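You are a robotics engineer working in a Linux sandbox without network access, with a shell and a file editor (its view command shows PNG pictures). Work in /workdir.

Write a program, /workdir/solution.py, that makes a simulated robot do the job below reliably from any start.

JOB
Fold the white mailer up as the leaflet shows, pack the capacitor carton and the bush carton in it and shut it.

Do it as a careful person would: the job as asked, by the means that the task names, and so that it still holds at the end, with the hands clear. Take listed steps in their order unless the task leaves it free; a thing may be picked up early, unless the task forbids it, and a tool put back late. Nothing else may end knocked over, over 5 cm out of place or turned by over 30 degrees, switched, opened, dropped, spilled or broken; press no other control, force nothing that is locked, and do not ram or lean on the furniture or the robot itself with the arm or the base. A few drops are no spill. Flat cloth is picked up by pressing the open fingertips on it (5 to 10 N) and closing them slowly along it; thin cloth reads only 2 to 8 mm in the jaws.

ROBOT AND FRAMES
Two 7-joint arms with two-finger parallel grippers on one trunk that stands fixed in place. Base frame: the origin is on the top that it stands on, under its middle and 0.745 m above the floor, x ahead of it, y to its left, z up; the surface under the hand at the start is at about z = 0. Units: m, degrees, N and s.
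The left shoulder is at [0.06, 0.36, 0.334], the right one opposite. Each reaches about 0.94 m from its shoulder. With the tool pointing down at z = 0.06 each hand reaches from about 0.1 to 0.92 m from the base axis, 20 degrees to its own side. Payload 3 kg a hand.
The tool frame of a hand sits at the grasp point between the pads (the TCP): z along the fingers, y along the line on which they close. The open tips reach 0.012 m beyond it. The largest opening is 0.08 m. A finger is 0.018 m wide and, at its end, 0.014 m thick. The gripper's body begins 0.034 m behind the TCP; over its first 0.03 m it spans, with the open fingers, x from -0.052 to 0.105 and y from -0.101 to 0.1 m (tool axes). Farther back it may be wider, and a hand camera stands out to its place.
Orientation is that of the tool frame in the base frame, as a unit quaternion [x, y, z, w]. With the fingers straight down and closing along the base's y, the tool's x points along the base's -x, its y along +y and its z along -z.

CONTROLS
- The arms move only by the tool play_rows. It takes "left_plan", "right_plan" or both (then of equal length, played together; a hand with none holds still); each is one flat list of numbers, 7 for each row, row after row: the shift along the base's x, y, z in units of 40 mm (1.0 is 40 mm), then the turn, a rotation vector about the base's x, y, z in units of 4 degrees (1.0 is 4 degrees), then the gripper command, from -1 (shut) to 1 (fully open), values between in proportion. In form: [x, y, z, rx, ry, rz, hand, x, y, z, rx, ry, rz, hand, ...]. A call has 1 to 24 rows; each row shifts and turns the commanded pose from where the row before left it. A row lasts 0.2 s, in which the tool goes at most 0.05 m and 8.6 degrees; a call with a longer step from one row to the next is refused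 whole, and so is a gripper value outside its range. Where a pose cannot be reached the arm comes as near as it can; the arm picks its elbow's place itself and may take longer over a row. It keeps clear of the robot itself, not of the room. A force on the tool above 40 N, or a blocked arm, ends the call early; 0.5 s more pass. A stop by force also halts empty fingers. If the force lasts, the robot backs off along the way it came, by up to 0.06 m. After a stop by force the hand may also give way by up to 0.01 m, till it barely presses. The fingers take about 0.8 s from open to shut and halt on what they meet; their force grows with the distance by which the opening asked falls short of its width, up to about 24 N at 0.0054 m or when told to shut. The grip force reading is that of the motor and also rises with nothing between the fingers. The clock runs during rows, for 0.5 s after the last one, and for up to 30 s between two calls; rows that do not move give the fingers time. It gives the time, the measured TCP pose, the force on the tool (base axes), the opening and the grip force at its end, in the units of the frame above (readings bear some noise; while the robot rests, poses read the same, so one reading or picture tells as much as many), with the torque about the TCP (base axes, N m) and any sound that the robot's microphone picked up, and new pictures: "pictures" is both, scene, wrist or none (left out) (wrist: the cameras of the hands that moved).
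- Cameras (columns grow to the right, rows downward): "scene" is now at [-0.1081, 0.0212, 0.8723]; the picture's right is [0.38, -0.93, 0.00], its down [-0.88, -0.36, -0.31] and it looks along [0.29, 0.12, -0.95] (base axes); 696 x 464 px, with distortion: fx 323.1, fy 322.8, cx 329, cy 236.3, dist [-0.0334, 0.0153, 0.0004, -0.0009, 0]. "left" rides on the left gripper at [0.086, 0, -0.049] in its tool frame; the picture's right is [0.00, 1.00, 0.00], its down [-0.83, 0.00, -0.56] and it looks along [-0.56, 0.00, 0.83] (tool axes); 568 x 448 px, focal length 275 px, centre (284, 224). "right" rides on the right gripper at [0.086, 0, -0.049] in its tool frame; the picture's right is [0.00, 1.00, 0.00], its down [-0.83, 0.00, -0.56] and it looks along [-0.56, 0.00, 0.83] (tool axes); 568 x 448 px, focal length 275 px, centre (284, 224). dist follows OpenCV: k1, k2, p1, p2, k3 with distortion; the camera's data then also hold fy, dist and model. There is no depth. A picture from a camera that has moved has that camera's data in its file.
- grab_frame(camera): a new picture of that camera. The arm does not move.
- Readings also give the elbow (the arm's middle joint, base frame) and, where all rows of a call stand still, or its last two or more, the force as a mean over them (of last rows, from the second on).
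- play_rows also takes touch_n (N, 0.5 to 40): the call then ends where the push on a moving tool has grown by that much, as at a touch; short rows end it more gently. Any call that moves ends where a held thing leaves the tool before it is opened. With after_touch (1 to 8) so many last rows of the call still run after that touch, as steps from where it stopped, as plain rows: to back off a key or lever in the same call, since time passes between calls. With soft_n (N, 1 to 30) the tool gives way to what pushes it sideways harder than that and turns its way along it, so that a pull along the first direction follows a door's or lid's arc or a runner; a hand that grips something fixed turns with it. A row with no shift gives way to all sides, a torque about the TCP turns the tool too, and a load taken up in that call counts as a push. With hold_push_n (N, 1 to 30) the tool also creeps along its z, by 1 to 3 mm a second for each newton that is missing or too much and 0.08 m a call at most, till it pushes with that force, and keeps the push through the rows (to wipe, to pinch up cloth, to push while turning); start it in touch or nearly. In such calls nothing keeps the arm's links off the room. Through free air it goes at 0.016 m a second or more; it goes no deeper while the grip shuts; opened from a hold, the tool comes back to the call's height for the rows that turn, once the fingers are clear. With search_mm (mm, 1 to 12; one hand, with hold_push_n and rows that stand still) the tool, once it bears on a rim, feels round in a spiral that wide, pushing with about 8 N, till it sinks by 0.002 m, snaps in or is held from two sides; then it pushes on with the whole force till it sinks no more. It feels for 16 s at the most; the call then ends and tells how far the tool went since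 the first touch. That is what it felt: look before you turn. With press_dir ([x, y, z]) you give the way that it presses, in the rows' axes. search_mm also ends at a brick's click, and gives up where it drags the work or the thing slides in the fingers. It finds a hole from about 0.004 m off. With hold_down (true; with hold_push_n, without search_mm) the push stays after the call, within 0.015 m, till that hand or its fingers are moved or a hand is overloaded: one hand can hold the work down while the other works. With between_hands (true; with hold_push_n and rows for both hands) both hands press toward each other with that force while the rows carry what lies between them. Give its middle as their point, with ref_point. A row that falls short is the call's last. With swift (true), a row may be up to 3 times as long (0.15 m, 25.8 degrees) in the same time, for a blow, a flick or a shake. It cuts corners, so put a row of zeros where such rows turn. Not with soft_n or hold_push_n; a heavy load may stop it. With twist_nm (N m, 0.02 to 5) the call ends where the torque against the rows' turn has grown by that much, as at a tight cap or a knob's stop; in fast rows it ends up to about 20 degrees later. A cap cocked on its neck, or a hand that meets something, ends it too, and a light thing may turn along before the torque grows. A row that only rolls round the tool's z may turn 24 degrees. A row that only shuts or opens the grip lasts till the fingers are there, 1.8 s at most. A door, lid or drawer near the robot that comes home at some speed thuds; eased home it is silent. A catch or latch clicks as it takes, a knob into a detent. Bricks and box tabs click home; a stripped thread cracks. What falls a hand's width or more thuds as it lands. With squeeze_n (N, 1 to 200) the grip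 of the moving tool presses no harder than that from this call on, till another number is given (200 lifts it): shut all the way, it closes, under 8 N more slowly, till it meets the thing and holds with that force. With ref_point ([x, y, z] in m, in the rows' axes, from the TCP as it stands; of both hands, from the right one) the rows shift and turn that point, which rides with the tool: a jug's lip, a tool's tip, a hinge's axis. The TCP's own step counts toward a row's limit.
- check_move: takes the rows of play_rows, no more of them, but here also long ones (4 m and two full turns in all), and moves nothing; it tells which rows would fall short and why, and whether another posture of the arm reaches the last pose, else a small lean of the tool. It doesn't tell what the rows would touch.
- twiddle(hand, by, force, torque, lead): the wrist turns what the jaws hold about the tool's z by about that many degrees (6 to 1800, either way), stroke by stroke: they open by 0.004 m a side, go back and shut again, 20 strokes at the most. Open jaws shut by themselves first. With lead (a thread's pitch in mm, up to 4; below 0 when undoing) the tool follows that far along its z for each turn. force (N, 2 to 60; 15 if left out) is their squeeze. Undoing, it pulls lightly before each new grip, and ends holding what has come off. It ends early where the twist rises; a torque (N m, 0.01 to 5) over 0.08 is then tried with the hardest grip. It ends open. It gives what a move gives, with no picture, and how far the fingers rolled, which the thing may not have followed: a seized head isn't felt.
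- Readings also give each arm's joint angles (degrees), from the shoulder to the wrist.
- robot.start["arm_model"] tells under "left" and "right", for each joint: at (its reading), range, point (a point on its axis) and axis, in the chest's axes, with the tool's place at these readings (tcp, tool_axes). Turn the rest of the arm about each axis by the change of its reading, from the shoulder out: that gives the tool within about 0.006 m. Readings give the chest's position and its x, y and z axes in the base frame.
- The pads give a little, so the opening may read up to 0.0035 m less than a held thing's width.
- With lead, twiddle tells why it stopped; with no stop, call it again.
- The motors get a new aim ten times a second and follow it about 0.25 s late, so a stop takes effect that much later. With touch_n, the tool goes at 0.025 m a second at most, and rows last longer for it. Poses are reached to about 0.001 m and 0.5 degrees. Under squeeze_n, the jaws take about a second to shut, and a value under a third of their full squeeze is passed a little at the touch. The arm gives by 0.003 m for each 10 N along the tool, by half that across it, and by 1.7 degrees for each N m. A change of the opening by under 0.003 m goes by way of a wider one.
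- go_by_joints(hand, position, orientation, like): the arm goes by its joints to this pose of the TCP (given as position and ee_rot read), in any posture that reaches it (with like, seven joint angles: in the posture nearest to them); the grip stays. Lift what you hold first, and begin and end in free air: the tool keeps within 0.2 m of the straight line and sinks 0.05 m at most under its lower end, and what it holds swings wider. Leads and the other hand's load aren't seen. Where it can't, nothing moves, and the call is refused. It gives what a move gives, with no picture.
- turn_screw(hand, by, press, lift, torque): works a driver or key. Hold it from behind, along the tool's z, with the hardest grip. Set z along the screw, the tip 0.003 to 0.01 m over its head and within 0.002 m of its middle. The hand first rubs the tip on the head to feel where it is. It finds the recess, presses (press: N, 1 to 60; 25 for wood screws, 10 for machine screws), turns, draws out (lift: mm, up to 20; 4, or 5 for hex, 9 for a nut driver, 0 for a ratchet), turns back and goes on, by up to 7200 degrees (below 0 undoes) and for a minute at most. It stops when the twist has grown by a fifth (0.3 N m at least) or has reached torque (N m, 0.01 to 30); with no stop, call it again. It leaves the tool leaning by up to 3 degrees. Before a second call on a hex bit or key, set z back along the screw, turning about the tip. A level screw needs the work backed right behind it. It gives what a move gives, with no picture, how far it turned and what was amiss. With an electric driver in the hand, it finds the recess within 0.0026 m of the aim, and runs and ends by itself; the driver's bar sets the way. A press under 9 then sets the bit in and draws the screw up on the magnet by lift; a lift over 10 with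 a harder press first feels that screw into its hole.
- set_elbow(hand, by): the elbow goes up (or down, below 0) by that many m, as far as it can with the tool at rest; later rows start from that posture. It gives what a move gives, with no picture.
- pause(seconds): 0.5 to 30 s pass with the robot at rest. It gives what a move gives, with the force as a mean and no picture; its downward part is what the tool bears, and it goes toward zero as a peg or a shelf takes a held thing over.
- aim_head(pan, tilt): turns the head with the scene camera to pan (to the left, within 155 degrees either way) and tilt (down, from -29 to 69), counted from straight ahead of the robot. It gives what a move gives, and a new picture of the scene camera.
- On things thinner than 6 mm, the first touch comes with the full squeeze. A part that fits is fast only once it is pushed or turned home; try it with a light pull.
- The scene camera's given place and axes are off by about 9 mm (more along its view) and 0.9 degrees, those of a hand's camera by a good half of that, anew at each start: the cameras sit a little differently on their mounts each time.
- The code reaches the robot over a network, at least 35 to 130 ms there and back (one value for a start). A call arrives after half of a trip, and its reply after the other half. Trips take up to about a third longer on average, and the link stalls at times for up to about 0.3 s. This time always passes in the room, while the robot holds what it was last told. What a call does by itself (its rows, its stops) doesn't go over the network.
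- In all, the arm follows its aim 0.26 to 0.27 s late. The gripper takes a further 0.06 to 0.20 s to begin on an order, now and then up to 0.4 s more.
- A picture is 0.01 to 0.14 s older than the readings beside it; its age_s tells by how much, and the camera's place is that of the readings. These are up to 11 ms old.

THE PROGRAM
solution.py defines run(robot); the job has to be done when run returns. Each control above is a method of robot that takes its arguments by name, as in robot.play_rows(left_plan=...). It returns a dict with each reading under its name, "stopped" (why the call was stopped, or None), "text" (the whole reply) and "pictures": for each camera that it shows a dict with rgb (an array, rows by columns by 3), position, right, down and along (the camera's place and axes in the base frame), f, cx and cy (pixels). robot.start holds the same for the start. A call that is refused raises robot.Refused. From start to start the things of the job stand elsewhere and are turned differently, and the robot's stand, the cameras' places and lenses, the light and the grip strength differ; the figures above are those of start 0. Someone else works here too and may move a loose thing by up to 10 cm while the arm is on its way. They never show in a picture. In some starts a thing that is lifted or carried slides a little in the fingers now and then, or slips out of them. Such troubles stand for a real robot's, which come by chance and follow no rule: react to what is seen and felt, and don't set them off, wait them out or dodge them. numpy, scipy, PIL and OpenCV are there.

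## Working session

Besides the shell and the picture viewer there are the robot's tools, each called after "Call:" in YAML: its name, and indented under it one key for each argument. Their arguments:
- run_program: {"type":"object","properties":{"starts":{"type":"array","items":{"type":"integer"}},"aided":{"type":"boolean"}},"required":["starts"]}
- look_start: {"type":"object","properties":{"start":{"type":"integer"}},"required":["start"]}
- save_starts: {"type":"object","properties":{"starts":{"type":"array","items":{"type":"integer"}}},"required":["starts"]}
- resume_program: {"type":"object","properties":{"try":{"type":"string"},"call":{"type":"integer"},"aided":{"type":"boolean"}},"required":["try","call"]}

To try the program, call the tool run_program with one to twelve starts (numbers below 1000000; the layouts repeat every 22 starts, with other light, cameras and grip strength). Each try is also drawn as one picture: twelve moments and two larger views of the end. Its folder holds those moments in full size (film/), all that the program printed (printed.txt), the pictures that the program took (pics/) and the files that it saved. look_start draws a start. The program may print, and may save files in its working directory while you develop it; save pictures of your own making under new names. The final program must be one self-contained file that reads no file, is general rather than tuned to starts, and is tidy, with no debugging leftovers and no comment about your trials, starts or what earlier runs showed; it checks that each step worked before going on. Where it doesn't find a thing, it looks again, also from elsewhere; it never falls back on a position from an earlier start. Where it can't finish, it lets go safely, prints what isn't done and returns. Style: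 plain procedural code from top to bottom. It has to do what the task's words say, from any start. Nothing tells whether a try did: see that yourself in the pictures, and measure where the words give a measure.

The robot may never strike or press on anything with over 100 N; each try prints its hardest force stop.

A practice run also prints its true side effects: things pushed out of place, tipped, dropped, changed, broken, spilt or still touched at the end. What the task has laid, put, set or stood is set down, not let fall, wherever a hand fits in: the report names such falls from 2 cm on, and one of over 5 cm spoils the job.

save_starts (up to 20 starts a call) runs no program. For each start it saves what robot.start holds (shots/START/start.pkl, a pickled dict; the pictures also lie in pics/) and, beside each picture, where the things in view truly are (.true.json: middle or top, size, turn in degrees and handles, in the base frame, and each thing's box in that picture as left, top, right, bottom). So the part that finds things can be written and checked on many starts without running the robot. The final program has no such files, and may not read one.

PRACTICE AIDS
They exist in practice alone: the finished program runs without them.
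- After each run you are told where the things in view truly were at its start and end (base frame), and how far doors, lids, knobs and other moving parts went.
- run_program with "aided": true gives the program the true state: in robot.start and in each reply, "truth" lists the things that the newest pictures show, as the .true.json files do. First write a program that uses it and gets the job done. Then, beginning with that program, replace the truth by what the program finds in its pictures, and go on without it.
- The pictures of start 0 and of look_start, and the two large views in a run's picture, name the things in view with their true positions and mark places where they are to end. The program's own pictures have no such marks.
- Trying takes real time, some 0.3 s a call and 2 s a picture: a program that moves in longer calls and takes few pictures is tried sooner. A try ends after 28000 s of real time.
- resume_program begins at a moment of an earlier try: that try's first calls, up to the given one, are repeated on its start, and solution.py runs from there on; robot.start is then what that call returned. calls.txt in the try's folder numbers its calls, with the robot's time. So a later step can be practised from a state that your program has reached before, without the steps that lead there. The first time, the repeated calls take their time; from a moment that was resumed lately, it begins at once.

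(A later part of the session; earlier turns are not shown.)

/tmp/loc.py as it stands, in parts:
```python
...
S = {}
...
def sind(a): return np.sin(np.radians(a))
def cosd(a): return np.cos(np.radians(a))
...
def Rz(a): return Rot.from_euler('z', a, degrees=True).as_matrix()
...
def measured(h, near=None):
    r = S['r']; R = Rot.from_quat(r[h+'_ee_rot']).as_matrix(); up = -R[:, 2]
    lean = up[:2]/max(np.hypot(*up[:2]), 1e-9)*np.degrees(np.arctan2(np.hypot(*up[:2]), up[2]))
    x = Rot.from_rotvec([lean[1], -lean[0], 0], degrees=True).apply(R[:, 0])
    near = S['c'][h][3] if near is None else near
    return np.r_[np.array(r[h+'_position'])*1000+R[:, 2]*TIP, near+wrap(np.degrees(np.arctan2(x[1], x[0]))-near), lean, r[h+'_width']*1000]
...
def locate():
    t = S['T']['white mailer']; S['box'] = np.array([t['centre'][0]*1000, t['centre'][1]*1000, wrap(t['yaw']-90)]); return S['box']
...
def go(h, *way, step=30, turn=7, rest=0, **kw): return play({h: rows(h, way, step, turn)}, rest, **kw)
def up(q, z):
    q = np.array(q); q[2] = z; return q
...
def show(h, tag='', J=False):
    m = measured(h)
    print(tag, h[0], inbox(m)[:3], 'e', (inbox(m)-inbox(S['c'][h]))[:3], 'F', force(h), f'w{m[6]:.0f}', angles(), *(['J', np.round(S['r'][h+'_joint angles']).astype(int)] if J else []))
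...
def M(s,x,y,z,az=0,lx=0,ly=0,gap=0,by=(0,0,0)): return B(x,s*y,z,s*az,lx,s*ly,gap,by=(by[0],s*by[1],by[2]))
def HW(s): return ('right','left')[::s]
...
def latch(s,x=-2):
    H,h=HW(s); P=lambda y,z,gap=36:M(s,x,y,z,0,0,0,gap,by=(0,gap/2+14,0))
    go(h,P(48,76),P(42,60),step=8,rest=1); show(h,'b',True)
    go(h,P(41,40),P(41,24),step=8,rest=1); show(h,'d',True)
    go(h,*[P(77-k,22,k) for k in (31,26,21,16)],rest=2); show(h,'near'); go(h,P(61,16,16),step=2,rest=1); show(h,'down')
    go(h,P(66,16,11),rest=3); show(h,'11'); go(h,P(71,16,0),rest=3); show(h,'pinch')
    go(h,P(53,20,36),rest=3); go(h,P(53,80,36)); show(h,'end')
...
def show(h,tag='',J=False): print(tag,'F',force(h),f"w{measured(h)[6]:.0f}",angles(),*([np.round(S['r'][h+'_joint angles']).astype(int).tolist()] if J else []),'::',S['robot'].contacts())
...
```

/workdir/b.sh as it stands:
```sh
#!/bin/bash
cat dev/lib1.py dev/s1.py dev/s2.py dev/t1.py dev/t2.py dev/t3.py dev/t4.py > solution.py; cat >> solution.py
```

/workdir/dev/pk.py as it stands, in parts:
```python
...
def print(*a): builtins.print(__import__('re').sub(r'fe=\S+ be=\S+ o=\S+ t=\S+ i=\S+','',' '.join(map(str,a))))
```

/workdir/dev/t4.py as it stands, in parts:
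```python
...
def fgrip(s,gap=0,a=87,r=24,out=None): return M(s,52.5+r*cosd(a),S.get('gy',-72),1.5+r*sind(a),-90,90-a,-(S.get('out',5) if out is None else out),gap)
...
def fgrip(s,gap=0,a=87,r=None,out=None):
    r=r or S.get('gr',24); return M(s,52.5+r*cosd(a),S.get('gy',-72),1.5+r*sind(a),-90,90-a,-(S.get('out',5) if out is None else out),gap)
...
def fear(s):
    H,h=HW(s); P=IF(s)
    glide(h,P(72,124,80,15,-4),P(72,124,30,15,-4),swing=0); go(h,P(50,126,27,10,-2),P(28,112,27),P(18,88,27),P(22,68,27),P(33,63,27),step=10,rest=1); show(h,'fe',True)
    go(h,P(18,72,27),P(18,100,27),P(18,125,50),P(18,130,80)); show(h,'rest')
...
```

```bash
cd /workdir; python3 - <<'E'
import ast
src=open('dev/t4.py').read(); t=ast.parse(src); L=src.split('\n'); last={}
for n in t.body:
    k=n.name if isinstance(n,ast.FunctionDef) else ast.dump(n)[:80]
    last[k]=(n.lineno,n.end_lineno)
for k,(a,b) in sorted(last.items(),key=lambda kv:kv[1]): print('\n'.join(L[a-1:b]))
E
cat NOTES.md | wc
```

```text
NAMES=[n for n in NAMES if n[0] in ('F','B','lid','tuck','w')]
def lidpt(lid,tk,d=50.5,off=0,Bw=88):
    a=Bw-90+lid; b=a+tk
    return np.array([-52.5-59*cosd(Bw)+101*sind(a)+d*sind(b)-off*cosd(b),1.5+59*sind(Bw)+101*cosd(a)+d*cosd(b)+off*sind(b)])
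def sgrip(s,gap=0,z=22): return M(s,38,-85,z,0,0,0,gap)
def side(s):
    H,h=HW(s); glide(H,sgrip(s,36,85)+[15,0,0,0,0,0,0],swing=0); go(H,sgrip(s,36,66),sgrip(s,36),step=15); go(H,sgrip(s),rest=3); show(H,'side',True)
def unside(s):
    H,h=HW(s); go(H,sgrip(s,36),rest=2); go(H,sgrip(s,36,66),sgrip(s,36,85)+[15,0,0,0,0,0,0],step=15)
def enter(s):
    H,h=HW(s); G=lambda y,r,g=36:M(s,52.5+r*cosd(86),-y,1.5+r*sind(86),-90,4,-5,g)
    glide(H,G(135,68),swing=-30); go(H,G(64,68),step=10,rest=1); show(H,'swept',True); go(H,G(64,24),step=10); go(H,fgrip(s),rest=3); show(H,'took',True)
def leave(s):
    H,h=HW(s); go(H,fgrip(s,30),rest=1); go(H,fgrip(s,30,r=70))
def take(s,swing=-30):
    H,h=HW(s)
    glide(H,fgrip(s,50,86,r=100),fgrip(s,50,86,r=62),swing=swing); go(H,fgrip(s,36,86),step=15); go(H,fgrip(s,0,86),fgrip(s),rest=3); show(H,'took',True)
def tgrip(s,gap=0,z=168,x=-57): return M(s,x,S.get('ty',-10),z,-90,0,0,gap)
def ttake(s,swing=-20):
    H,h=HW(s)
    glide(H,tgrip(s,70,230),swing=swing); go(H,tgrip(s,70),step=15); go(H,tgrip(s),rest=3); show(H,'took',True)
def fgrip(s,gap=0,a=87,r=None,out=None):
    r=r or S.get('gr',24); return M(s,52.5+r*cosd(a),S.get('gy',-72),1.5+r*sind(a),-90,90-a,-(S.get('out',5) if out is None else out),gap)
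def wing(s,hold=3):
    H,h=HW(s); P=lambda x,y,az,lx,ly,gap,z=118:M(s,x,y,z,az,lx,ly,gap,by=(0,-gap/2,0)); Q=lambda x,y,az,lx,ly,gap,z=112:M(s,x,y,z,az,lx,ly,gap,by=(0,gap/2,0))
    glide(h,P(-84,118,85,14,0,80,150),P(-88,118,85,14,0,80),swing=0); show(h,'behind',True)
    go(h,P(-52,116,88,16,3,80),P(-36,108,82,20,5,80),P(-26,96,72,22,8,60),P(-22,85,62,22,10,50),step=10,rest=1); show(h,'90',True)
    go(h,P(-22,108,55,26,8,50),P(8,125,30,30,8,50,130),P(8,138,5,30,8,0,130),rest=3); go(h,Q(-46,140,0,32,8,0)); show(h,'again',True)
    go(h,Q(-44,118,0,33,8,0),Q(-30,90,-5,33,10,30),Q(-32,70,-5,33,13,60),step=10,rest=1); show(h,'120',True)
    go(h,Q(-42,54,-5,33,15,80),Q(-52,48,-5,33,15,80),step=6,rest=1); show(h,'160',True)
    S['robot'].pause(seconds=hold)
    go(h,Q(-38,56,-5,33,15,80),Q(-20,80,-5,33,10,80),Q(-12,100,0,25,5,80),step=10,rest=1); show(h,'rest',True)
def wtake(s):
    H,h=HW(s); glide(H,wg(s,50,75)+[25,0,0,0,0,0,0],swing=-30); go(H,wg(s,50,66),wg(s,36),step=15); go(H,wg(s),rest=3,squeeze_n=200); show(H,'took',True)
def wleave(s):
    H,h=HW(s); go(H,wg(s,36),rest=2); go(H,wg(s,36,70)); glide(H,M(s,85,-75,85,-45,0,0,36),M(s,50,-170,115,-50,0,0,80),swing=0); show(H,'left',True)
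def thing(n):
    t=S['T'][n]; return np.array(t['centre'][:2])*1000,t['yaw']
def pack(n,c,az,lean,y):
    h='right'; P=lambda z,g=80:np.array([c[0]+z*sind(lean)*cosd(az),c[1]+z*sind(lean)*sind(az),8+z,az,lean*cosd(az),lean*sind(az),g])
    glide(h,[290,100,170,-20,0,0,80],[200,130,170,-45,0,0,80],swing=0)
    go(h,P(60)); grab(h); go(h,P(25),P(0),step=15); show(h,'down',True); go(h,P(0,0),rest=3,squeeze_n=12); show(h,'grip'); go(h,P(60,0),rest=4); show(h,'up',True)
    if lean:
        c=(160,190); az=-40; go(h,P(40,0)); go(h,P(2,0),step=10,rest=1); go(h,P(2),rest=2); go(h,P(60)); lean=0; go(h,P(80)); grab(h); c,a=thing(n); print(c,a)
        go(h,P(25),P(0),step=15); go(h,P(0,0),rest=3,squeeze_n=12); go(h,P(60,0),rest=4); show(h,'up',True)
    go(h,[220,170,170,-30,0,0,0],[300,120,170,-10,0,0,0],B(40,y,120,0)); grab(h); locate()
    go(h,B(4,y,90,0),B(4,y,30,0),step=20); go(h,B(4,y,17,0),step=3,rest=2); show(h,'in',True); go(h,B(4,y,17,0,gap=47),rest=3); show(h,'let'); go(h,B(4,y,90,0,gap=47),B(30,y,130,0,gap=70)); grab(h); print(thing(n))
def heeled(h,q,j7):
    S['swing'][h]=0; j=canon(h,q)
    for v in np.linspace(j[6],j7,8)[1:].tolist()+[j7]*3:
        p,R,P,A=chain(h,j); j[6]=v
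        for k in range(3):
            p,R,P,A=chain(h,j); e=np.r_[tcp(q)-p,.3*Rot.from_matrix(axes(q)@R.T).as_rotvec()]; j[:6]+=np.degrees(np.linalg.lstsq(jacobian(p,P,A)[:,:6],e,rcond=1e-3)[0])
    return j
def wg(s,gap=0,r=45,a=84,out=0): return M(s,52.5+r*cosd(a),-42,1.5+r*sind(a),-90,90-a,-out,gap)
def tuck(h='left',top=112,V=1,y=40,ly=10):
    s=SIDE[h]; sh=show if V else lambda *a:0
    G=lambda a,gap=0,x=-60,z=161,d=18:turned(M(s,x,y,z+d,90,0,ly,gap),(x,0,z),[0,1,0],a); F=lambda p,lean,dx=0,dz=0:M(s,p[0]+dx,y,p[1]+dz,90,lean,0,80,by=(0,42,-46))
    glide(h,G(0,80,-68,d=70),swing=0); go(h,G(0,80,-68),step=12); go(h,G(-3,20,-64),G(-3),rest=4); sh(h,'grip',True)
    go(h,G(20,x=-62,z=160.5),G(45,x=-66,z=160),turn=4,rest=1); sh(h,'bent',True)
    go(h,G(18,x=-60,z=160.5)); go(h,G(18,80,x=-60,z=162),rest=2); sh(h,'open'); go(h,F(lidpt(0,22,Bw=86),0,25,10)); sh(h,'off',True)
    go(h,F(lidpt(0,22,Bw=84),0,1,6),*[F(lidpt(-k/15,k,Bw=84),np.interp(k,[75,110],[0,15]),1,0) for k in np.linspace(25,top,12)],step=6,rest=1); sh(h,top,True); draw('top',((90,0),))
    go(h,F(lidpt(0,70),0,8,5),F(lidpt(0,45),0,12,55)); show(h,'rest',True)
def shut(h='right',V=1,x0=107,pre=1):
    s=SIDE[h]; sh=show if V else lambda *a:0; R=lambda x,z,lx=18,ly=0:B(x,0,z,-45,lx,ly,80,by=(-9,-40,0)); L=lambda x,z,lx=12,ly=-17:B(x,-55,z,-45,lx,ly,80,by=(9,40,0))
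    glide(h,R(60,215,15),swing=0); go(h,R(-62,215,15)); sh(h,'above',True); A=lambda a,r,lean=20:R(-65+r*sind(a),64+r*cosd(a),lean)
    go(h,R(-58,176,15),A(10,104,15),A(30,106),step=7,rest=1); sh(h,30,True)
    go(h,A(50,109),A(70,112,22),A(86,116,25),step=7,rest=1); sh(h,'creased',True); S['robot'].pause(seconds=10)
    go(h,A(65,120),A(45,125),R(42,155),step=10,rest=1); sh(h,'rest',True)
    go(h,R(45,125),R(47,106),step=5,rest=1); sh(h,'on')
    carry(h,lambda:R(47,106),[(x0,0,0)]); sh(h,'foot',True)
    for w in ((42,92),(41,80,18),(43,70,20,-4)): go(h,R(*w),step=4,rest=1); sh(h,w)
    for w in ((2,72,16,-12),(12,68),(25,61)): go(h,L(*w),step=3,turn=2,rest=1); sh(h,w,True)
    S['robot'].pause(seconds=20); go(h,L(25,100)); show(h,'end')
def tail():
    glide('left',[300,120,170,70,0,0,80],M(-1,85,-75,85,-65,0,0,50)); wtake(-1); carry('left',lambda:wg(-1),[(235,25,0)]); wing(-1); glide('right',[290,-160,140,-70,0,0,80]); carry('left',lambda:wg(-1),[(232,-25,0)]); wleave(-1); grab('scene'); locate()
    glide('right',M(1,85,-75,85,-45,0,0,50)); wtake(1); carry('right',lambda:wg(1),[(235,-65,0)]); wing(1)
    go('left',B(20,130,200,40,10,0,80)); carry('right',lambda:wg(1),[(250,-30,0)]); grab('scene'); locate(); tuck()
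    glide('left',[240,175,240,70,15,0,80]); carry('right',lambda:wg(1),[(170,0,0)])
    go('right',wg(1,36),rest=2); go('right',wg(1,36,72),wg(1,36,72)+[50,0,10,0,0,0,0]); grab('scene'); locate(); shut()
def strip(s):
    H,h=HW(s)
    P=lambda y,z,gap=80,ly=4:M(s,30,y,z,0,0,ly,gap,by=(0,-gap/2,0))
    go(H,S['c'][H]-[0,0,1,0,0,0,0])
    go(h,P(220,40),P(220,6)); go(h,P(220,0.3),step=1.2,rest=1); show(h,'by')
    go(h,P(212,0.6),step=1.5); y=212
    A=lambda a,r,dz=0,gap=80:P(88+r*cosd(a),1+r*sind(a)-dz,gap)
    d=[float(v) for v in Rz(S['box'][2])@[0,-s,0]]
    go(h,*[A(a,y-88-a/8) for a in (0,0,0,0,0,0,.5,1,2,3,4,5,6,7,8,9,10,12,14,16,18,20,22,24)],hold_push_n=5.5,press_dir=d); show(h,24,True)
    S['c'][h][:6]=measured(h)[:6]
    go(h,P(188,56),P(176,62),P(162,64),step=5,rest=1); show(h,'curl',True)
    go(h,P(176,62),P(195,50),P(214,35),P(214,12),step=10,rest=1); show(h,'low')
    go(h,P(203,14),A(24,117,18),A(40,114,16),step=6,rest=1); show(h,40,True)
    go(h,A(52,113,15),A(62,113,15,66),A(75,113,14,50),A(90,113,13,36),step=10,rest=1); show(h,90,True)
    go(h,*[A(a,116,14,36) for a in (75,60,45)],A(38,128,10,36),A(38,132,-25,36),step=20); show(h,'rest')
def roll(s):
    H,h=HW(s)
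    def P(y,z):
        k=np.interp(y,[80,170],[0,1]); gap=36*(1-k); return M(s,-2+32*k,y,z,0,0,-6*k,gap,by=(0,gap/2+14,0))
    A=lambda a,off=0:P(88+116*cosd(a)+off,116*sind(a)-10)
    go(h,P(175,106),P(198,92),A(36,14),rest=2); go(h,*[A(a) for a in range(40,91,10)],step=15); show(h,90,True)
    go(h,P(75,102),P(62,94),step=8); show(h,'a',True)
def fear(s):
    H,h=HW(s); P=IF(s)
    glide(h,P(72,124,80,15,-4),P(72,124,30,15,-4),swing=0); go(h,P(50,126,27,10,-2),P(28,112,27),P(18,88,27),P(22,68,27),P(33,63,27),step=10,rest=1); show(h,'fe',True)
    go(h,P(18,72,27),P(18,100,27),P(18,125,50),P(18,130,80)); show(h,'rest')
def bear(s,way=None):
    H,h=HW(s); P=lambda x,y,z,az,lx,ly,gap:M(s,x,y,z,az,lx,ly,gap,by=(0,-gap/2,0))
    way=way or [(-45,121,27,45,14,14,80),(-27,108,27,25,14,12,60),(-21,88,27,5,12,12,36),(-23,66,29,-5,10,14,20),(-31,62,38,-5,12,14,8)]
    glide(h,P(-50,150,75,60,10,10,80),P(-82,146,27,60,12,20,80),P(-82,120,27,60,12,20,80),swing=-10); show(h,'behind',True)
    go(h,P(-66,121,27,60,12,20,80),*[P(*w) for w in way],step=10,rest=1); show(h,'be',True); draw('be'); S['robot'].pause(seconds=25)
    go(h,P(-21,70,33,-5,10,14,20),P(-19,90,29,0,10,10,50),P(-15,125,27,5,10,0,80),P(0,130,80,0,0,0,80)); show(h,'rest')
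     86    2441   14425
```

```bash
cd /workdir; ls runs | tail -5; ls runs/107*; cat runs/107*/printed.txt | cut -c1-220; tail -5 solution.py; sed -n 1,141p dev/sim.py | cut -c1-260
```

```text
103_start0
104_start0
105_start0
106_start0
107_start0
calls.txt
film
film.png
printed.txt
solution.py
texts.txt
   hop refused it found no way there; nothing moved
behind r [-46.9 -99.6  27.2] e [0.5 0.3 0.5] F [0.5 0.5 1.4] w80 F=86 B=82 fe=101 be=62 t=1 i=1 @[223.  11.   2.] 11 tilt 0 J [-17  27  49 172 -26  -6 -77]
be r [-30.6 -57.9  39.7] e [0.6 0.2 0.7] F [ 1.9 -2.  -2.2] w9 F=87 B=82 fe=73 be=114 t=1 i=1 @[217.  14.   3.] 6 tilt 1 J [ -19   31   55  162  -51    9 -112]
rest r [  0.2 -90.   78.3] e [ 0.2  0.  -1.7] F [ 0.  -0.3 -0.2] w80 F=86 B=82 fe=73 be=63 t=1 @[225.  10.   2.] 12 tilt 0
fe r [  33.  -111.3   27.1] e [ 0.  -1.3  0.1] F [-0.1  0.2 -0.3] w80 F=87 B=82 fe=158 be=63 t=1 i=1 @[226.  10.   2.] 12 tilt 0 J [  46   13    2  163   -8    4 -136]
rest r [  17.7 -176.3   79.7] e [-0.3  0.7 -0.3] F [-0.7 -0.1  0.6] w80 F=87 B=82 fe=81 be=63 t=1 i=1 @[225.  11.   2.] 12 tilt 0
by r [  30.8 -179.7    4.7] e [0.8 0.4 1.6] F [-1.3 -0.7  3.3] w80 F=84 B=82 fe=80 be=63 t=1 i=1 @[225.  10.   2.] 12 tilt 0
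24 r [  31.2 -160.9   52.7] e [ 1.2 -2.2 -0.3] F [-0.6 -1.9 -0.2] w80 F=84 B=82 fe=81 be=63 o=15 t=10 i=9 @[225.  11.   2.] 12 tilt 0 J [  26    4   22  170   23    4 -167]
curl r [  29.4 -121.2   67.1] e [-0.6  0.9  0.3] F [-0.1 -2.1  2. ] w80 F=84 B=82 fe=81 be=63 o=4 t=61 i=14 @[224.  11.   2.] 12 tilt 0 J [  30    2   21  168   15    8 -156]
low r [  28.9 -173.8   15.6] e [-1.1  0.3  0.8] F [-0.   0.4 -0.4] w80 F=84 B=82 fe=81 be=63 o=1 t=28 i=2 @[224.  11.   2.] 12 tilt 0
40 r [  30.3 -136.    61.8] e [ 0.3 -0.5  0.8] F [ 0.7 -1.   0.1] w80 F=84 B=82 fe=81 be=63 o=11 t=46 i=7 @[224.  11.   2.] 12 tilt 0 J [  34    3   17  169   20    7 -161]
90 r [ 28.4 -69.3 101.3] e [-1.6  0.8 -0.9] F [ 0.8 -1.1  0.3] w36 F=84 B=82 fe=81 be=63 o=3 t=30 @[224.  10.   2.] 12 tilt 0 J [  37   -2   21  163   12   16 -146]
rest r [  30.9 -173.6  108.7] e [0.9 0.5 0.2] F [1.  0.1 0.7] w36 F=84 B=82 fe=81 be=63 o=3 t=30 @[224.  10.   2.] 12 tilt 0
90 r [   0.5 -118.1  107.1] e [-0.3  0.3  0.8] F [ 0.3 -0.4  0. ] w33 F=84 B=82 fe=81 be=63 o=3 t=30 @[224.  10.   2.] 12 tilt 0 J [  31  -12   27  170   14   21 -148]
a r [ -2.1 -93.2  95.2] e [-0.1  0.8  1.2] F [-0.5  0.4  0.5] w36 F=84 fe=81 be=63 o=3 t=30 @[224.  10.   2.] 12 tilt 0 J [  30   -6   30  168   10   18 -142]
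b r [ -1.3 -73.8  59.2] e [ 0.7  0.2 -0.8] F [ 0.5 -0.  -0.4] w36 F=84 B=82 fe=81 be=63 o=3 t=30 @[224.  10.   2.] 12 tilt 0 J [  28    6   27  164  -14   11 -123]
d r [ -2.6 -71.8  24.3] e [-0.6  1.2  0.3] F [1.2 0.7 0.2] w36 F=84 B=82 fe=80 be=63 o=3 t=30 @[224.  10.   2.] 12 tilt 0 J [  40   14   12  161  -32    6 -109]
near r [ -2.5 -80.3  22.8] e [-0.5  2.7  0.8] F [-0.5 -0.   0.1] w16 F=84 B=82 fe=79 be=63 o=3 t=30 @[225.  10.   2.] 12 tilt 0
down r [ -1.8 -81.2  15.9] e [ 0.2  1.8 -0.1] F [-0.6  0.2 -0.6] w16 F=84 B=82 fe=77 be=63 o=3 t=30 @[225.  10.   2.] 12 tilt 0
11 r [ -1.6 -83.8  16.2] e [0.4 1.7 0.2] F [-0.5 -0.1  0.3] w11 F=84 B=82 fe=78 be=63 o=3 t=30 @[225.  10.   2.] 12 tilt 0
pinch r [ -1.9 -83.8  16.2] e [0.1 1.2 0.2] F [-1.4 -0.1  0.2] w0 F=84 B=82 fe=85 be=63 o=3 t=30 @[225.  10.   2.] 13 tilt 0
end r [ -3.8 -85.5  79.5] e [-1.8 -0.5 -0.5] F [0.2 1.  0. ] w36 F=84 fe=76 be=62 o=3 t=30 @[225.  10.   2.] 12 tilt 0
    go(h,P(-21,70,33,-5,10,14,20),P(-19,90,29,0,10,10,50),P(-15,125,27,5,10,0,80),P(0,130,80,0,0,0,80)); show(h,'rest')
NAMES=[('F','front wall'),('B','back wall'),('fe','left front ear'),('be','left back ear'),('o','left outer wall'),('t','left wall top'),('i','left inner wall')]
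def main():
    s=-1; H,h=HW(s); S['gy']=-64; S['c'][h][6]=80; locate(); bear(s); fear(s); go(H,fgrip(s,a=84))
    strip(s); roll(s); latch(s)
"""local stand-in: blank + two floating hands"""
import re, numpy as np, mujoco, cv2, pickle, kin
from scipy.spatial.transform import Rotation as Rot
from scipy.spatial import ConvexHull
def prism(p,z0=-1.5,z1=1.5): return [(x,y,z) for x,y in p for z in (z0,z1)]
def rect(x0,x1,y0,y1): return [(x0,y0),(x1,y0),(x1,y1),(x0,y1)]
PAN=[('white mailer',None,None,None,0,[rect(-52.5,52.5,-79,79)]+[rect(a,b,79*s,83*s) for s in (1,-1) for a,b in ((-52.5,-38.2),(-16.7,16.7),(38.2,52.5))]+[rect(-52.5,52.5,83*s,88*s) for s in (1,-1)]),
 ('front wall','white mailer',(52.5,0),(0,-1),170,[rect(52.5,111,-85,85)]),('back wall','white mailer',(-52.5,0),(0,1),170,[rect(-111.5,-52.5,-85,85)]),
 ('lid','back wall',(-111.5,0),(0,1),154,[rect(-212.5,-111.5,-77,77)]),
 ('tuck flap','lid',(-212.5,0),(0,1),144,[[(x,y*s) for s in (1,-1) for x,y in ((-212.5,72),(-241,72),(-252,69),(-260,61),(-263,50))]])]
for s,n in ((1,'right'),(-1,'left')):
    for f,m in ((1,'front'),(-1,'back')):
        PAN.append((f'{n} {m} ear',m+' wall',(0,85*s),(s,0),53,[[(v*f,u*s) for u,v in ((85,55.5),(129,55.5),(132.5,59),(132.5,93),(108,107.5),(85,109))]]))
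    PAN+=[(n+' outer wall','white mailer',(0,88*s),(s,0),107,[rect(-53.6,53.6,88*s,147.5*s)]),(n+' wall top',n+' outer wall',(0,147.5*s),(s,0),100,[rect(-50,50,147.5*s,154*s)]),
      (n+' inner wall',n+' wall top',(0,154*s),(s,0),99,[[(49.5,154*s),(47,209.5*s),(-47,209.5*s),(-49.5,154*s)],rect(18.5,36.5,209.5*s,212*s),rect(-36.5,-18.5,209.5*s,212*s)]),
      (n+' lid wing','lid',(0,77*s),(s,0),90,[[(-v,u*s) for u,v in ((77,113.5),(90,117.5),(105,129),(115,141),(125.5,156),(125.5,187),(77,204))]])]
def blk(x0,x1,y0,y1,h0,h1): return prism(rect(x0,x1,y0,y1),-h0,-h1)
cam=[tuple(np.array([86,0,-61.3])+a*np.array([-.83,0,-.56])+[0,b,0]+c*np.array([-.56,0,.83])) for a in (-21,21) for b in (-21,21) for c in (-20,4)]
HAND={'body':blk(-20,20,-100,100,46,47)+blk(-30,30,-100,100,85,112),'block':blk(-52,-30,-17,17,56,98),'cam':cam,'arm':blk(20,95,-15,15,85,108),'wrist':prism([(44*np.cos(a),44*np.sin(a)) for a in np.arange(12)*np.pi/6],-112,-260)}
FING=lambda s:{'tip':blk(-9,9,0,14*s,0,18),'fin':blk(-8.5,8.5,2*s,13.5*s,17,18)+blk(-10,10,2*s,24*s,32,50)}
def build():
    A=[];M={}
    def g(n,v,ex=''):
        M[n]=V=np.array(v,float)
        if len(V)==8 and all(len(set(V[:,i]))==2 for i in range(3)): return f'<geom name="{n}" type="box" pos="{" ".join(map(str,V.mean(0)/1000))}" size="{" ".join(map(str,np.ptp(V,axis=0)/2000))}" {ex}/>'
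        A.append(f'<mesh name="{n}" vertex="{" ".join(f"{c/1000:.5f}" for p in v for c in p)}"/>'); return f'<geom name="{n}" type="mesh" mesh="{n}" {ex}/>'
    def body(P):
        n,par,pos,ax,L,ps=P
        j='<freejoint/>' if par is None else f'<joint name="{n}" pos="{pos[0]/1000} {pos[1]/1000} 0" axis="{ax[0]} {ax[1]} 0" damping="{L*2e-5}" armature="2e-5" frictionloss="{L*0.85e-3*0.1}" solimpfriction="0.999 0.9999 0.001"/>'
        return f'<body name="{n}">{j}'+''.join(g(f'{n}#{i}',prism(p),'density="180" conaffinity="3"') for i,p in enumerate(ps))+''.join(body(Q) for Q in PAN if Q[1]==n)+'</body>'
    W=body(PAN[0]);E=''
    for h in ('left','right'):
        W+=f'<body name="{h}" gravcomp="1" pos="1 0 1"><freejoint name="{h}"/><inertial pos="0 0 0" mass="1" diaginertia=".01 .01 .01"/>'+''.join(g(f'{h[0].upper()}.{k}',v) for k,v in HAND.items())
        for s in '+-': W+=f'<body name="{h}{s}" gravcomp="1"><joint name="{h}{s}" type="slide" axis="0 {s}1 0" range="0 .04" damping="300"/><inertial pos="0 0 0" mass=".1" diaginertia=".0001 .0001 .0001"/>'+''.join(g(f'{h[0].upper()}.{k}{s}',v) for k,v in FING
        W+=f'</body><body name="{h}5" mocap="true" pos="1 1 2"><geom name="{h[0].upper()}.bulge" size=".052" contype="2" conaffinity="0"/>'
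        W+='</body>'; E+=f'<joint joint1="{h}+" joint2="{h}-"/>'
    x=f'<mujoco><compiler angle="radian"/><option timestep="0.002" integrator="implicitfast" cone="elliptic" impratio="50" noslip_iterations="4"><flag multiccd="enable"/></option><default><geom friction="0.35" solref="0.006 1" solimp="0.97 0.995 0.001"/></defa
    return mujoco.MjModel.from_xml_string(x),M
BOXES={'pole':[((365,150,-99),(900,190,530)),((415,100,-99),(900,140,530)),((415,200,-99),(900,240,530)),((-900,-590,-99),(-65,-550,530))],'shelf':[((440,400,-99),(900,900,900))],'post':[((-22,-22,0),(22,22,900))],'shirt':[((230,190,0),(400,400,60))]}
def spheres(h,j):
    p,R,P,A=kin.fk(h,np.radians(j)); P=P*1000; sg=1 if h=='right' else -1; e=P[4]+A[4]*384*np.sign((P[3]-P[4])@A[4]); L=lambda a,b,r,n=6:[np.r_[a+(b-a)*t,r] for t in np.linspace(0,1,n)]
    tip=p*1000+R[:,2]*12.3; side=A[5]*sg
    out=L(P[1],P[2],60)+L(P[3]-55*A[3],P[3]+55*A[3],56,3)+L(e,(e+P[4])/2,58)+L((e+P[4])/2+70*side,P[4]+95*side,30)+L(P[4],P[4]+80*side,52,3)+L(tip-R[:,2]*125,tip-R[:,2]*240,44,4)
    return np.array(out+[np.r_[tip+R@v,0] for k in ('body','block','cam') for v in HAND[k]]+[np.r_[tip,9]])
def clear(h,j):
    X=spheres(h,j); C,r=X[:,:3],X[:,3]; o={k:min((np.linalg.norm(C-np.clip(C,a,b),axis=1)-r).min() for a,b in v) for k,v in BOXES.items()}
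    m=(C[:,2]-r<265)&(C[:,1]-r<90); edge=np.interp(C[:,1],[-400,-320,-272,-115,0,20,90],[335,342,354,383,360,375,375])
    o['leaf']=min(((edge+.577*C[:,2]-C[:,0])*.866-r)[m],default=99); return o
class Sim:
    class Refused(Exception): pass
    hide='tip./(front$|floor|.outer|.inner|.wing)|ear/.(outer|walltop|inner)'
    def __init__(s,box=(240,0,0),peaks={},hands=None):
        s.m,s.M=build(); s.d=d=mujoco.MjData(s.m); s.c={}; s.con={}; s.views=[]; s.sq={'left':24,'right':24}; s.j={'left':[0,0,0,130,0,50,-90],'right':[0,0,0,130,0,50,0]}; s.warn={}
        d.qpos[:3]=box[0]/1000,box[1]/1000,.0015; d.qpos[3:7]=np.roll(Rot.from_euler('z',box[2],degrees=True).as_quat(),1)
        s.J=[s.m.joint(P[0]) for P in PAN[1:]]; s.qa=np.array([j.qposadr[0] for j in s.J]); s.ji=np.array([j.id for j in s.J]); s.My=np.array([P[4]*0.78e-3 for P in PAN[1:]])
        s.peak=np.radians([peaks.get(P[0],10) for P in PAN[1:]]); s.crease(); d.qpos[s.qa]=s.m.qpos_spring[s.qa]
        for h,y in (('left',.3),('right',-.38)): s.put(h,np.array([.48,y,.34]),Rot.from_euler('z',90 if y>0 else -180,degrees=True).as_matrix()@np.diag([1.,-1,-1]),.08)
        s.start=s.reply(); s.warn={}
    def save(s,f): pickle.dump((s.d.qpos,s.peak,s.c,s.j),open(f'/tmp/{f}.pk','wb'))
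    def load(s,f): s.d.qpos[:],s.peak,s.c,s.j=pickle.load(open(f'/tmp/{f}.pk','rb')); s.crease(); mujoco.mj_forward(s.m,s.d); s.start=s.reply(); return s
    def arm(s,h,p,R):
        s.j[h],e,P=kin.ik(h,p,R,s.j[h]); j=s.j[h]; W=lambda k,v:s.warn.__setitem__(k,max(v,s.warn.get(k,0))); t=h[0].upper()
        if e>1e-3: W(t+'-SHORT',e*1000)
        if j[3]>172.5: W(t+'j4',j[3])
        if j[5]<-27: W(t+'j6-',-j[5])
        if abs(j[4])>75: W(t+'j5',abs(j[4]))
        for k,v in clear(h,j).items():
            if v<12: s.warn[t+k]=min(v,s.warn.get(t+k,99))
        s.d.mocap_pos[int(h=='right')]=P[4]+kin.fk(h,np.radians(j))[3][5]*(.08 if h=='right' else -.08)
    def gaps(s):
        G={t:[s.m.geom(f'{t}.{k}').id for k in ('body','block','cam','wrist','bulge','fin+','fin-')] for t in 'LR'}
        d,a,b=min((mujoco.mj_geomDistance(s.m,s.d,a,b,.04,None),a,b) for a in G['L'] for b in G['R'])
        if 0!=d<min(.03,s.warn.get('gap',(1,))[0]): s.warn['gap']=(d,s.m.geom(a).name+s.m.geom(b).name)
    def put(s,h,p,R,g):
        s.arm(h,p,R)
        s.c[h]=[p,R,g]; s.d.joint(h).qpos[:]=np.r_[p+R[:,2]*.0123,np.roll(Rot.from_matrix(R).as_quat(),1)]
        for k in '+-': s.d.joint(h+k).qpos=g/2
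        mujoco.mj_forward(s.m,s.d)
    def crease(s):
        s.peak=np.maximum(s.peak,s.d.qpos[s.qa]); rest=0.56*(s.peak-0.1745); s.m.qpos_spring[s.qa]=rest; s.m.jnt_stiffness[s.ji]=s.My/(s.peak-rest)
    kin=False
    def run(s,to,n=100):
        if s.kin:
            for h in to: s.put(h,*to[h])
            return s.gaps()
        d=s.d; m=s.m; a={h:list(v) for h,v in s.c.items()}; s.c.update(to); H=[]; e=np.zeros(3); f6=np.zeros(6)
        m0=d.mocap_pos.copy()
        for h in to: s.arm(h,*to[h][:2])
        m1=d.mocap_pos.copy(); s.gaps()
        for h in a:
            t=np.arange(1,n+1)[:,None]/n; R=Rot.from_rotvec(t*Rot.from_matrix(s.c[h][1]@a[h][1].T).as_rotvec())*Rot.from_matrix(a[h][1])
            H.append((m.joint(h).qposadr[0],m.joint(h).dofadr[0],a[h][0]+t*(s.c[h][0]-a[h][0])+R.apply([0,0,.0123]),np.ascontiguousarray(np.roll(R.as_quat(),1,1)),a[h][2]+t[:,0]*(s.c[h][2]-a[h][2]),s.sq[h]))
        for k in range(n):
            for q,v,P,Q,G,sq in H:
                d.qfrc_applied[v:v+3]=2700*(P[k]-d.qpos[q:q+3])-100*d.qvel[v:v+3]; mujoco.mju_subQuat(e,Q[k],d.qpos[q+3:q+7]); d.qfrc_applied[v+3:v+6]=34*e-1.1*d.qvel[v+3:v+6]
                d.qfrc_applied[v+6:v+8]=.75*min(max(4400*(G[k]-(G[k]<1e-4)*.005-d.qpos[q+7]-d.qpos[q+8]),-sq),24)
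            d.mocap_pos[:]=m0+(m1-m0)*(k+1)/n; mujoco.mj_step(m,d)
            if k%5==0:
                s.crease()
                for i in range(d.ncon):
                    n1,n2=sorted(m.geom(g).name.split('#')[0] for g in d.contact[i].geom)
                    if n1[1]=='.' or 'table' not in (n1,n2):
                        mujoco.mj_contactForce(m,d,i,f6); s.con[n1,n2]=max(s.con.get((n1,n2),0),f6[0])
    def reply(s):
        d=s.d; r={'text':'','stopped':None,'chest position':[0,0,.334]}
        for h in s.c:
            b=d.body(h); R=b.xmat.reshape(3,3); p=b.xpos-R[:,2]*.0123; az=np.degrees(np.arctan2(R[1,0],R[0,0])); sg=1 if h=='left' else -1; az=(sg*az+110)%360-110
            r.update({h+'_position':p,h+'_ee_rot':Rot.from_matrix(R).as_quat(),h+'_width':float(d.joint(h+'+').qpos[0]+d.joint(h+'-').qpos[0]),h+'_ft_force':2700*(p-s.c[h][0]),h+'_joint angles':s.j[h],h+'_finger_force':20*(s.c[h][2]<1e-4)})
        R=d.body('white mailer').xmat.reshape(3,3)
        r['truth']=[{'name':'white mailer','centre':d.qpos[:3].copy(),'yaw':90+np.degrees(np.arctan2(R[1,0],R[0,0])),'tilt':round(np.degrees(np.arccos(min(R[2,2],1))))}]+[{'name':j.name,'now':np.degrees(d.qpos[j.qposadr[0]])} for j in s.J]
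        return r
    def play_rows(s,left_plan=None,right_plan=None,squeeze_n=None,**kw):
        pl={h:np.reshape(v,(-1,7)) for h,v in (('left',left_plan),('right',right_plan)) if v}
        if squeeze_n:
            for h in pl: s.sq[h]=min(squeeze_n,24)
        for i in range(len(next(iter(pl.values())))):
            s.run({h:[s.c[h][0]+v[i,:3]*.04,Rot.from_rotvec(v[i,3:6]*4,degrees=True).as_matrix()@s.c[h][1],(v[i,6]+1)*.04] for h,v in pl.items()})
        s.run({},200); return s.reply()
    def go_by_joints(s,hand,position,orientation,like=None): 
        s.j[hand]=like or s.j[hand]; p,R=np.array(position),Rot.from_quat(orientation).as_matrix()
        if np.linalg.norm(p-s.c[hand][0])<.04: s.run({hand:[p,R,s.c[hand][2]]}); s.warn['~'+hand[0]]=s.warn.get('~'+hand[0],0)+1
        else: s.put(hand,p,R,s.c[hand][2])
        return s.reply()
    def pause(s,seconds): s.run({},100); return s.reply()
    def grab_frame(s,camera): return s.reply()
    def contacts(s):
        ab=lambda n:n if n[1]=='.' else n.replace('right ','+').replace('left ','-').replace(' wall','').replace('white mailer','floor').replace('lid wing','wing').replace(' ','')
        o=' '.join(f'{ab(a)}/{ab(b)}:{f:.1f}' for (a,b),f in sorted(s.con.items()) if f>.15 and (a[:2]!=b[:2] or a[1]!='.') and not re.search(s.hide,ab(a)+'/'+ab(b))); s.con={}; o+=''.join(f' !{k}'+(f'{v[0]*1000:.0f}{v[1]}' if k=='gap' else f':{v:.0f}') for k,
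    def draw(s,tag='',views=((0,8),(90,8),(35,35)),size=320,sc=1.0,at=(0,0,60)):
        out=[]; c=s.d.qpos[:3]*1000+at
        for az,el in views:
            V=Rot.from_euler('zy',[-az,el],degrees=True).as_matrix(); im=np.full((size,size,3),255,np.uint8); zb=np.full((size,size),-1e9); yy,xx=np.mgrid[:size,:size]
            for n,v in s.M.items():
                b=s.d.body(s.m.geom(n).bodyid[0]); p=(v@b.xmat.reshape(3,3).T+b.xpos*1000-c)@V.T*sc; p=np.c_[size/2+p[:,1],size/2-p[:,2],p[:,0]]; H=ConvexHull(p)
                col=np.array((255,150,90) if n[:2]=='L.' else (110,110,255) if n[:2]=='R.' else (90,220,120) if 'ear' in n else (60,220,240) if 'wing' in n or 'tuck' in n else (240,170,240) if 'inner' in n else (220,220,220))
                for t,e in zip(H.simplices,H.equations):
                    if e[2]<1e-3: continue
                    mk=np.zeros((size,size),np.uint8); cv2.fillConvexPoly(mk,np.round(p[t,:2]).astype(np.int32),1); z=np.clip(-(e[0]*xx+e[1]*yy+e[3])/e[2],p[t,2].min(),p[t,2].max()); mk=(mk>0)&(z>zb); zb[mk]=z[mk]; im[mk]=col*(.62+.38*(e[:3]@[.4,-.7,.59]))
            cv2.putText(im,f'{tag} az{az}',(3,12),0,.4,(0,0,0)); out.append(im)
        s.views.append(np.vstack(out))
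    def write(s,f='/tmp/v.png'): n=min(len(v) for v in s.views); cv2.imwrite(f,np.hstack([v[:n] for v in s.views[-5:]]))
```

```bash
cd /workdir; cat >> dev/t4.py <<'E'
def strip(s):
    H,h=HW(s)
    P=lambda y,z,gap=80,ly=4:M(s,30,y,z,0,0,ly,gap,by=(0,-gap/2,0))
    go(H,S['c'][H]-[0,0,1,0,0,0,0])
    go(h,P(220,40),P(220,6)); go(h,P(220,0.3),step=1.2,rest=1); show(h,'by')
    go(h,P(212,0.6),step=1.5); y=212
    A=lambda a,r,dz=0,gap=80:P(88+r*cosd(a),1+r*sind(a)-dz,gap)
    d=[float(v) for v in Rz(S['box'][2])@[0,-s,0]]
    go(h,*[A(a,y-88-a/8) for a in (0,0,0,0,0,0,.5,1,2,3,4,5,6,7,8,9,10,12,14,16,18,20,22,24)],hold_push_n=5.5,press_dir=d); show(h,24,True)
    S['c'][h][:6]=measured(h)[:6]
    go(h,P(188,54),P(174,55),P(162,53),P(155,51),step=5,rest=1); show(h,'curl',True)
    go(h,*[P(155,51,g) for g in range(70,-1,-10)],rest=2); show(h,'grip',True)
    G=lambda o,dy=0,gap=0:M(s,30,88+59.5*cosd(o)+np.interp(o,[0,90],[7,2])+dy,59.5*sind(o)+48,0,0,np.interp(o,[0,90],[4,0]),gap)
    go(h,*[G(o) for o in (8,14,20,26,32)],rest=1); show(h,32)
    go(h,*[G(o) for o in (40,50,60,70,80,90)],G(90,-10),rest=1); show(h,90,True)
    go(h,*[G(o) for o in (80,70,60,50)],rest=1); go(h,G(50,0,30),rest=2); show(h,'open'); go(h,up(G(50,0,30),125)); show(h,'rest')
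def roll(s):
    H,h=HW(s)
    def P(y,z):
        k=np.interp(y,[80,170],[0,1]); gap=36*(1-k); return M(s,-2+32*k,y,z,0,0,-6*k,gap,by=(0,gap/2+14,0))
    go(h,P(175,120),rest=2); go(h,P(175,78)); show(h,'behind',True); go(h,P(150,80),P(120,92),P(95,100),step=12); show(h,90,True)
    go(h,P(75,100),P(62,94),step=8); show(h,'a',True)
E
./b.sh <<'E'
NAMES=[('F','front wall'),('B','back wall'),('fe','left front ear'),('be','left back ear'),('o','left outer wall'),('t','left wall top'),('i','left inner wall')]
def main():
    s=-1; H,h=HW(s); S['gy']=-64; S['c'][h][6]=80; locate(); fear(s); go(H,fgrip(s,a=85))
    strip(s); roll(s); latch(s)
E
```

```text
(no output)
```

Call:
resume_program:
  try: "085_start0"
  call: 175
  aided: true

```text
start 0: the program ran to its end; ended at 418 s after 33 calls; force stops 0; side effects: spares mailer front is still touched; picture: runs/108_start0/film.png
truly, at the start (base frame, m): white mailer middle [0.19, -0.055, 0.002], turned 111.0 degrees; capacitor carton middle [0.035, 0.228, 0.009], turned -47.0 degrees; white mailer inside top [0.187, -0.057, 0.003], turned 111.0 degrees; bush carton middle [0.17, 0.215, 0.009], turned -129.0 degrees; mailer leaflet middle [0.495, -0.199, 0.133], turned -80.0 degrees; yellow t-shirt middle [0.311, 0.308, 0.032], its own corners (two of the hem, then the upper outer ends) [[0.29, 0.365, 0.001], [0.337, 0.315, 0.001], [0.301, 0.202, 0.004], [0.275, 0.28, 0.001]], the middle of its top edge [0.278, 0.293, 0.059], 18% lying open; switch base leaflet middle [0.579, 0.662, 0.468], turned -90.0 degrees; green shorts middle [0.601, 0.264, 0.031], its own corners (two of the hem, then the upper outer ends) [[0.638, 0.233, 0.001], [0.675, 0.33, 0.002], [0.484, 0.33, 0.002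], [0.559, 0.211, 0.002]], the middle of its top edge [0.5, 0.178, 0.001], 22% lying open; white mailer left front ear middle [0.304, -0.127, 0.002], turned to -0.0 degrees (shut 90.0, open 0.0); white mailer front wall middle [0.267, -0.026, 0.002], turned to 0.0 degrees (shut 90.0, open 0.0); white mailer right front ear middle [0.227, 0.075, 0.002], turned to -0.0 degrees (shut 90.0, open 0.0); white mailer left outer wall middle [0.233, -0.165, 0.002], turned to -0.0 degrees (shut 90.0, open 0.0); white mailer left wall top middle [0.245, -0.196, 0.002], turned to 0.0 degrees (shut 90.0, open 0.0); white mailer left inner wall middle [0.256, -0.226, 0.002], turned to 0.0 degrees (shut 90.0, open 0.0)
truly, at the end (base frame, m): white mailer middle [0.225, 0.013, 0.01], turned 102.0 degrees; capacitor carton middle [0.035, 0.228, 0.009], turned -47.0 degrees; white mailer inside top [0.221, 0.013, 0.011], turned 102.0 degrees; bush carton middle [0.17, 0.215, 0.009], turned -129.0 degrees; white mailer right front ear middle [0.238, 0.105, 0.036], turned to 89.4 degrees (shut 90.0, open 0.0); white mailer left front ear middle [0.275, -0.064, 0.048], turned to 80.3 degrees (shut 90.0, open 0.0); white mailer front wall middle [0.278, 0.027, 0.041], turned to 82.4 degrees (shut 90.0, open 0.0); white mailer left back ear middle [0.208, -0.086, 0.045], turned to 61.9 degrees (shut 90.0, open 0.0); white mailer right inner wall middle [0.206, 0.095, 0.036], turned to 105.7 degrees (shut 90.0, open 0.0); white mailer right outer wall middle [0.204, 0.101, 0.033], turned to 89.7 degrees (shut 90.0, open 0.0); white mailer right wall top middle [0.203, 0.1, 0.064], turned to 73.3 degrees (shut 90.0, open 0.0); white mailer left lid wing middle [0.172, -0.091, 0.122],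 turned to -1.3 degrees (shut 90.0, open 0.0); white mailer left outer wall middle [0.25, -0.102, 0.015], turned to -4.8 degrees (shut 90.0, open 0.0); white mailer right back ear middle [0.172, 0.091, 0.033], turned to 89.4 degrees (shut 90.0, open 0.0); white mailer left wall top middle [0.256, -0.133, 0.017], turned to 36.0 degrees (shut 90.0, open 0.0); white mailer left inner wall middle [0.261, -0.159, 0.035], turned to -0.8 degrees (shut 90.0, open 0.0)
truly, parts that move: white mailer left front ear turns from 90 (shut) to 0 (open) degrees: -0 at the start, -0 to 159.9 on the way, 80.3 at the end; white mailer front wall turns from 90 (shut) to 0 (open) degrees: 0 at the start, 0 to 86.7 on the way, 82.4 at the end; white mailer right front ear turns from 90 (shut) to 0 (open) degrees: -0 at the start, -0 to 89.5 on the way, 89.4 at the end; white mailer left outer wall turns from 90 (shut) to 0 (open) degrees: -0 at the start, -20.1 to 49.7 on the way, -4.8 at the end; white mailer left wall top turns from 90 (shut) to 0 (open) degrees: 0 at the start, 0 to 103.3 on the way, 36 at the end; white mailer left inner wall turns from 90 (shut) to 0 (open) degrees: 0 at the start, -14.6 to 13.3 on the way, -0.8 at the end; white mailer right inner wall turns from 90 (shut) to 0 (open) degrees: 101.2 at the start, 101.1 to 106.4 on the way, 105.7 at the end; white mailer right outer wall turns from 90 (shut) to 0 (open) degrees: 89.6 at the start, 89.6 to 89.7 on the way, 89.7 at the end
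 1.7] w80 F=85 B=82 fe=81 be=62 o=2 t=68 i=13 @[224.  11.   2.] 12 tilt 0 J [  25    6   24  167    6    5 -149]
grip r [  30.1 -153.9   50.8] e [ 0.1  1.1 -0.2] F [0.6 2.9 0.2] w3 F=85 B=82 fe=62 be=62 o=5 t=66 i=13 @[224.   9.   2.] 12 tilt 0 J [  12    6   33  170   15    2 -161]
32 r [  28.1 -145.2   79.6] e [-1.9 -1.5  0.1] F [ 0.5 -3.4 -3.5] w3 F=84 B=82 fe=64 be=62 o=20 t=59 i=6 @[223.   9.   7.] 11 tilt 3
90 r [ 26.7 -90.4 108.1] e [ -3.3 -10.4   0.6] F [ -2.  -28.6   5.2] w14 F=82 B=81 fe=67 be=65 o=27 t=103 i=-15 @[220.  17.  21.] 11 tilt 13 J [  13   -7   43  163    6   24 -140]
open r [  28.7 -129.9   93.2] e [-1.3  0.6 -0.4] F [ 0.8  0.1 -0. ] w30 F=84 B=81 fe=81 be=76 o=43 t=51 i=2 @[223.  16.   6.] 12 tilt 1
rest r [  28.6 -129.   125.2] e [-1.4  1.4  0.2] F [ 0.5  0.6 -2.3] w30 F=84 B=81 fe=82 be=79 o=50 t=32 i=-1 @[223.  13.  16.] 12 tilt 9
   !! ['stopped in row 4 (right hand): the held thing left the tool; the commanded pose is now the measured one']
behind r [  29.3 -189.7   80.2] e [-0.7 -0.7  0.7] F [-0.8 -0.8  0.8] w0 F=85 B=82 fe=81 be=62 o=-20 t=38 @[227.   9.  25.] 13 tilt 15 J [   2   -7   41  172   -2   17 -147]
90 r [   2.5 -124.4  101.1] e [-0.8 -0.4  0.6] F [-0.7 -0.8  1.1] w30 F=85 B=82 fe=81 be=62 o=-5 t=36 i=-1 @[227.   9.  25.] 13 tilt 16 J [  20  -11   39  170   19   20 -152]
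a r [ -3.1 -94.1  93.5] e [-1.1 -0.1 -0.5] F [-0.4 -0.3  0. ] w36 F=85 B=82 fe=81 be=62 o=-5 t=36 i=-1 @[227.   9.  25.] 13 tilt 16 J [  19   -7   42  168   16   18 -146]
b r [ -2.3 -73.6  60.5] e [-0.3  0.4  0.5] F [ 1.8  0.1 -0.4] w36 F=85 B=82 fe=81 be=77 o=-5 t=36 i=-1 @[227.   9.  25.] 13 tilt 16 J [  17    6   37  164  -18   11 -120]
d r [ -2.7 -72.5  23.3] e [-0.7  0.5 -0.7] F [-0.8 -0.3  1.1] w36 F=83 B=83 fe=81 be=89 o=-5 t=36 i=-1 @[225.  12.  12.] 12 tilt 6 J [  28   16   20  160  -45    7 -100]
near r [ -0.9 -81.8  22. ] e [1.1 1.2 0. ] F [-0.4 -0.1  0.4] w16 F=83 B=83 fe=79 be=81 o=-5 t=36 i=-1 @[226.  12.  12.] 13 tilt 6
down r [ -1.5 -82.3  16.9] e [0.5 0.7 0.9] F [-0.  -0.2  1.7] w16 F=83 B=83 fe=79 be=80 o=-5 t=36 i=-1 @[225.  13.   9.] 12 tilt 4
11 r [ -1.1 -85.   17. ] e [0.9 0.5 1. ] F [-0.6 -0.2  0.9] w11 F=83 B=83 fe=77 be=80 o=-5 t=36 i=-1 @[225.  13.   9.] 12 tilt 4
pinch r [ -1.4 -84.   16.8] e [0.6 1.  0.8] F [-0.3 -0.2 -0. ] w3 F=82 B=82 fe=83 be=86 o=-5 t=36 i=-1 @[225.  13.   9.] 13 tilt 4
end r [ -0.7 -85.9  80.6] e [ 1.3 -0.9  0.6] F [ 0.4 -0.4 -0.1] w36 F=82 B=82 fe=80 be=62 o=-5 t=36 i=-1 @[225.  13.  10.] 12 tilt 5
```

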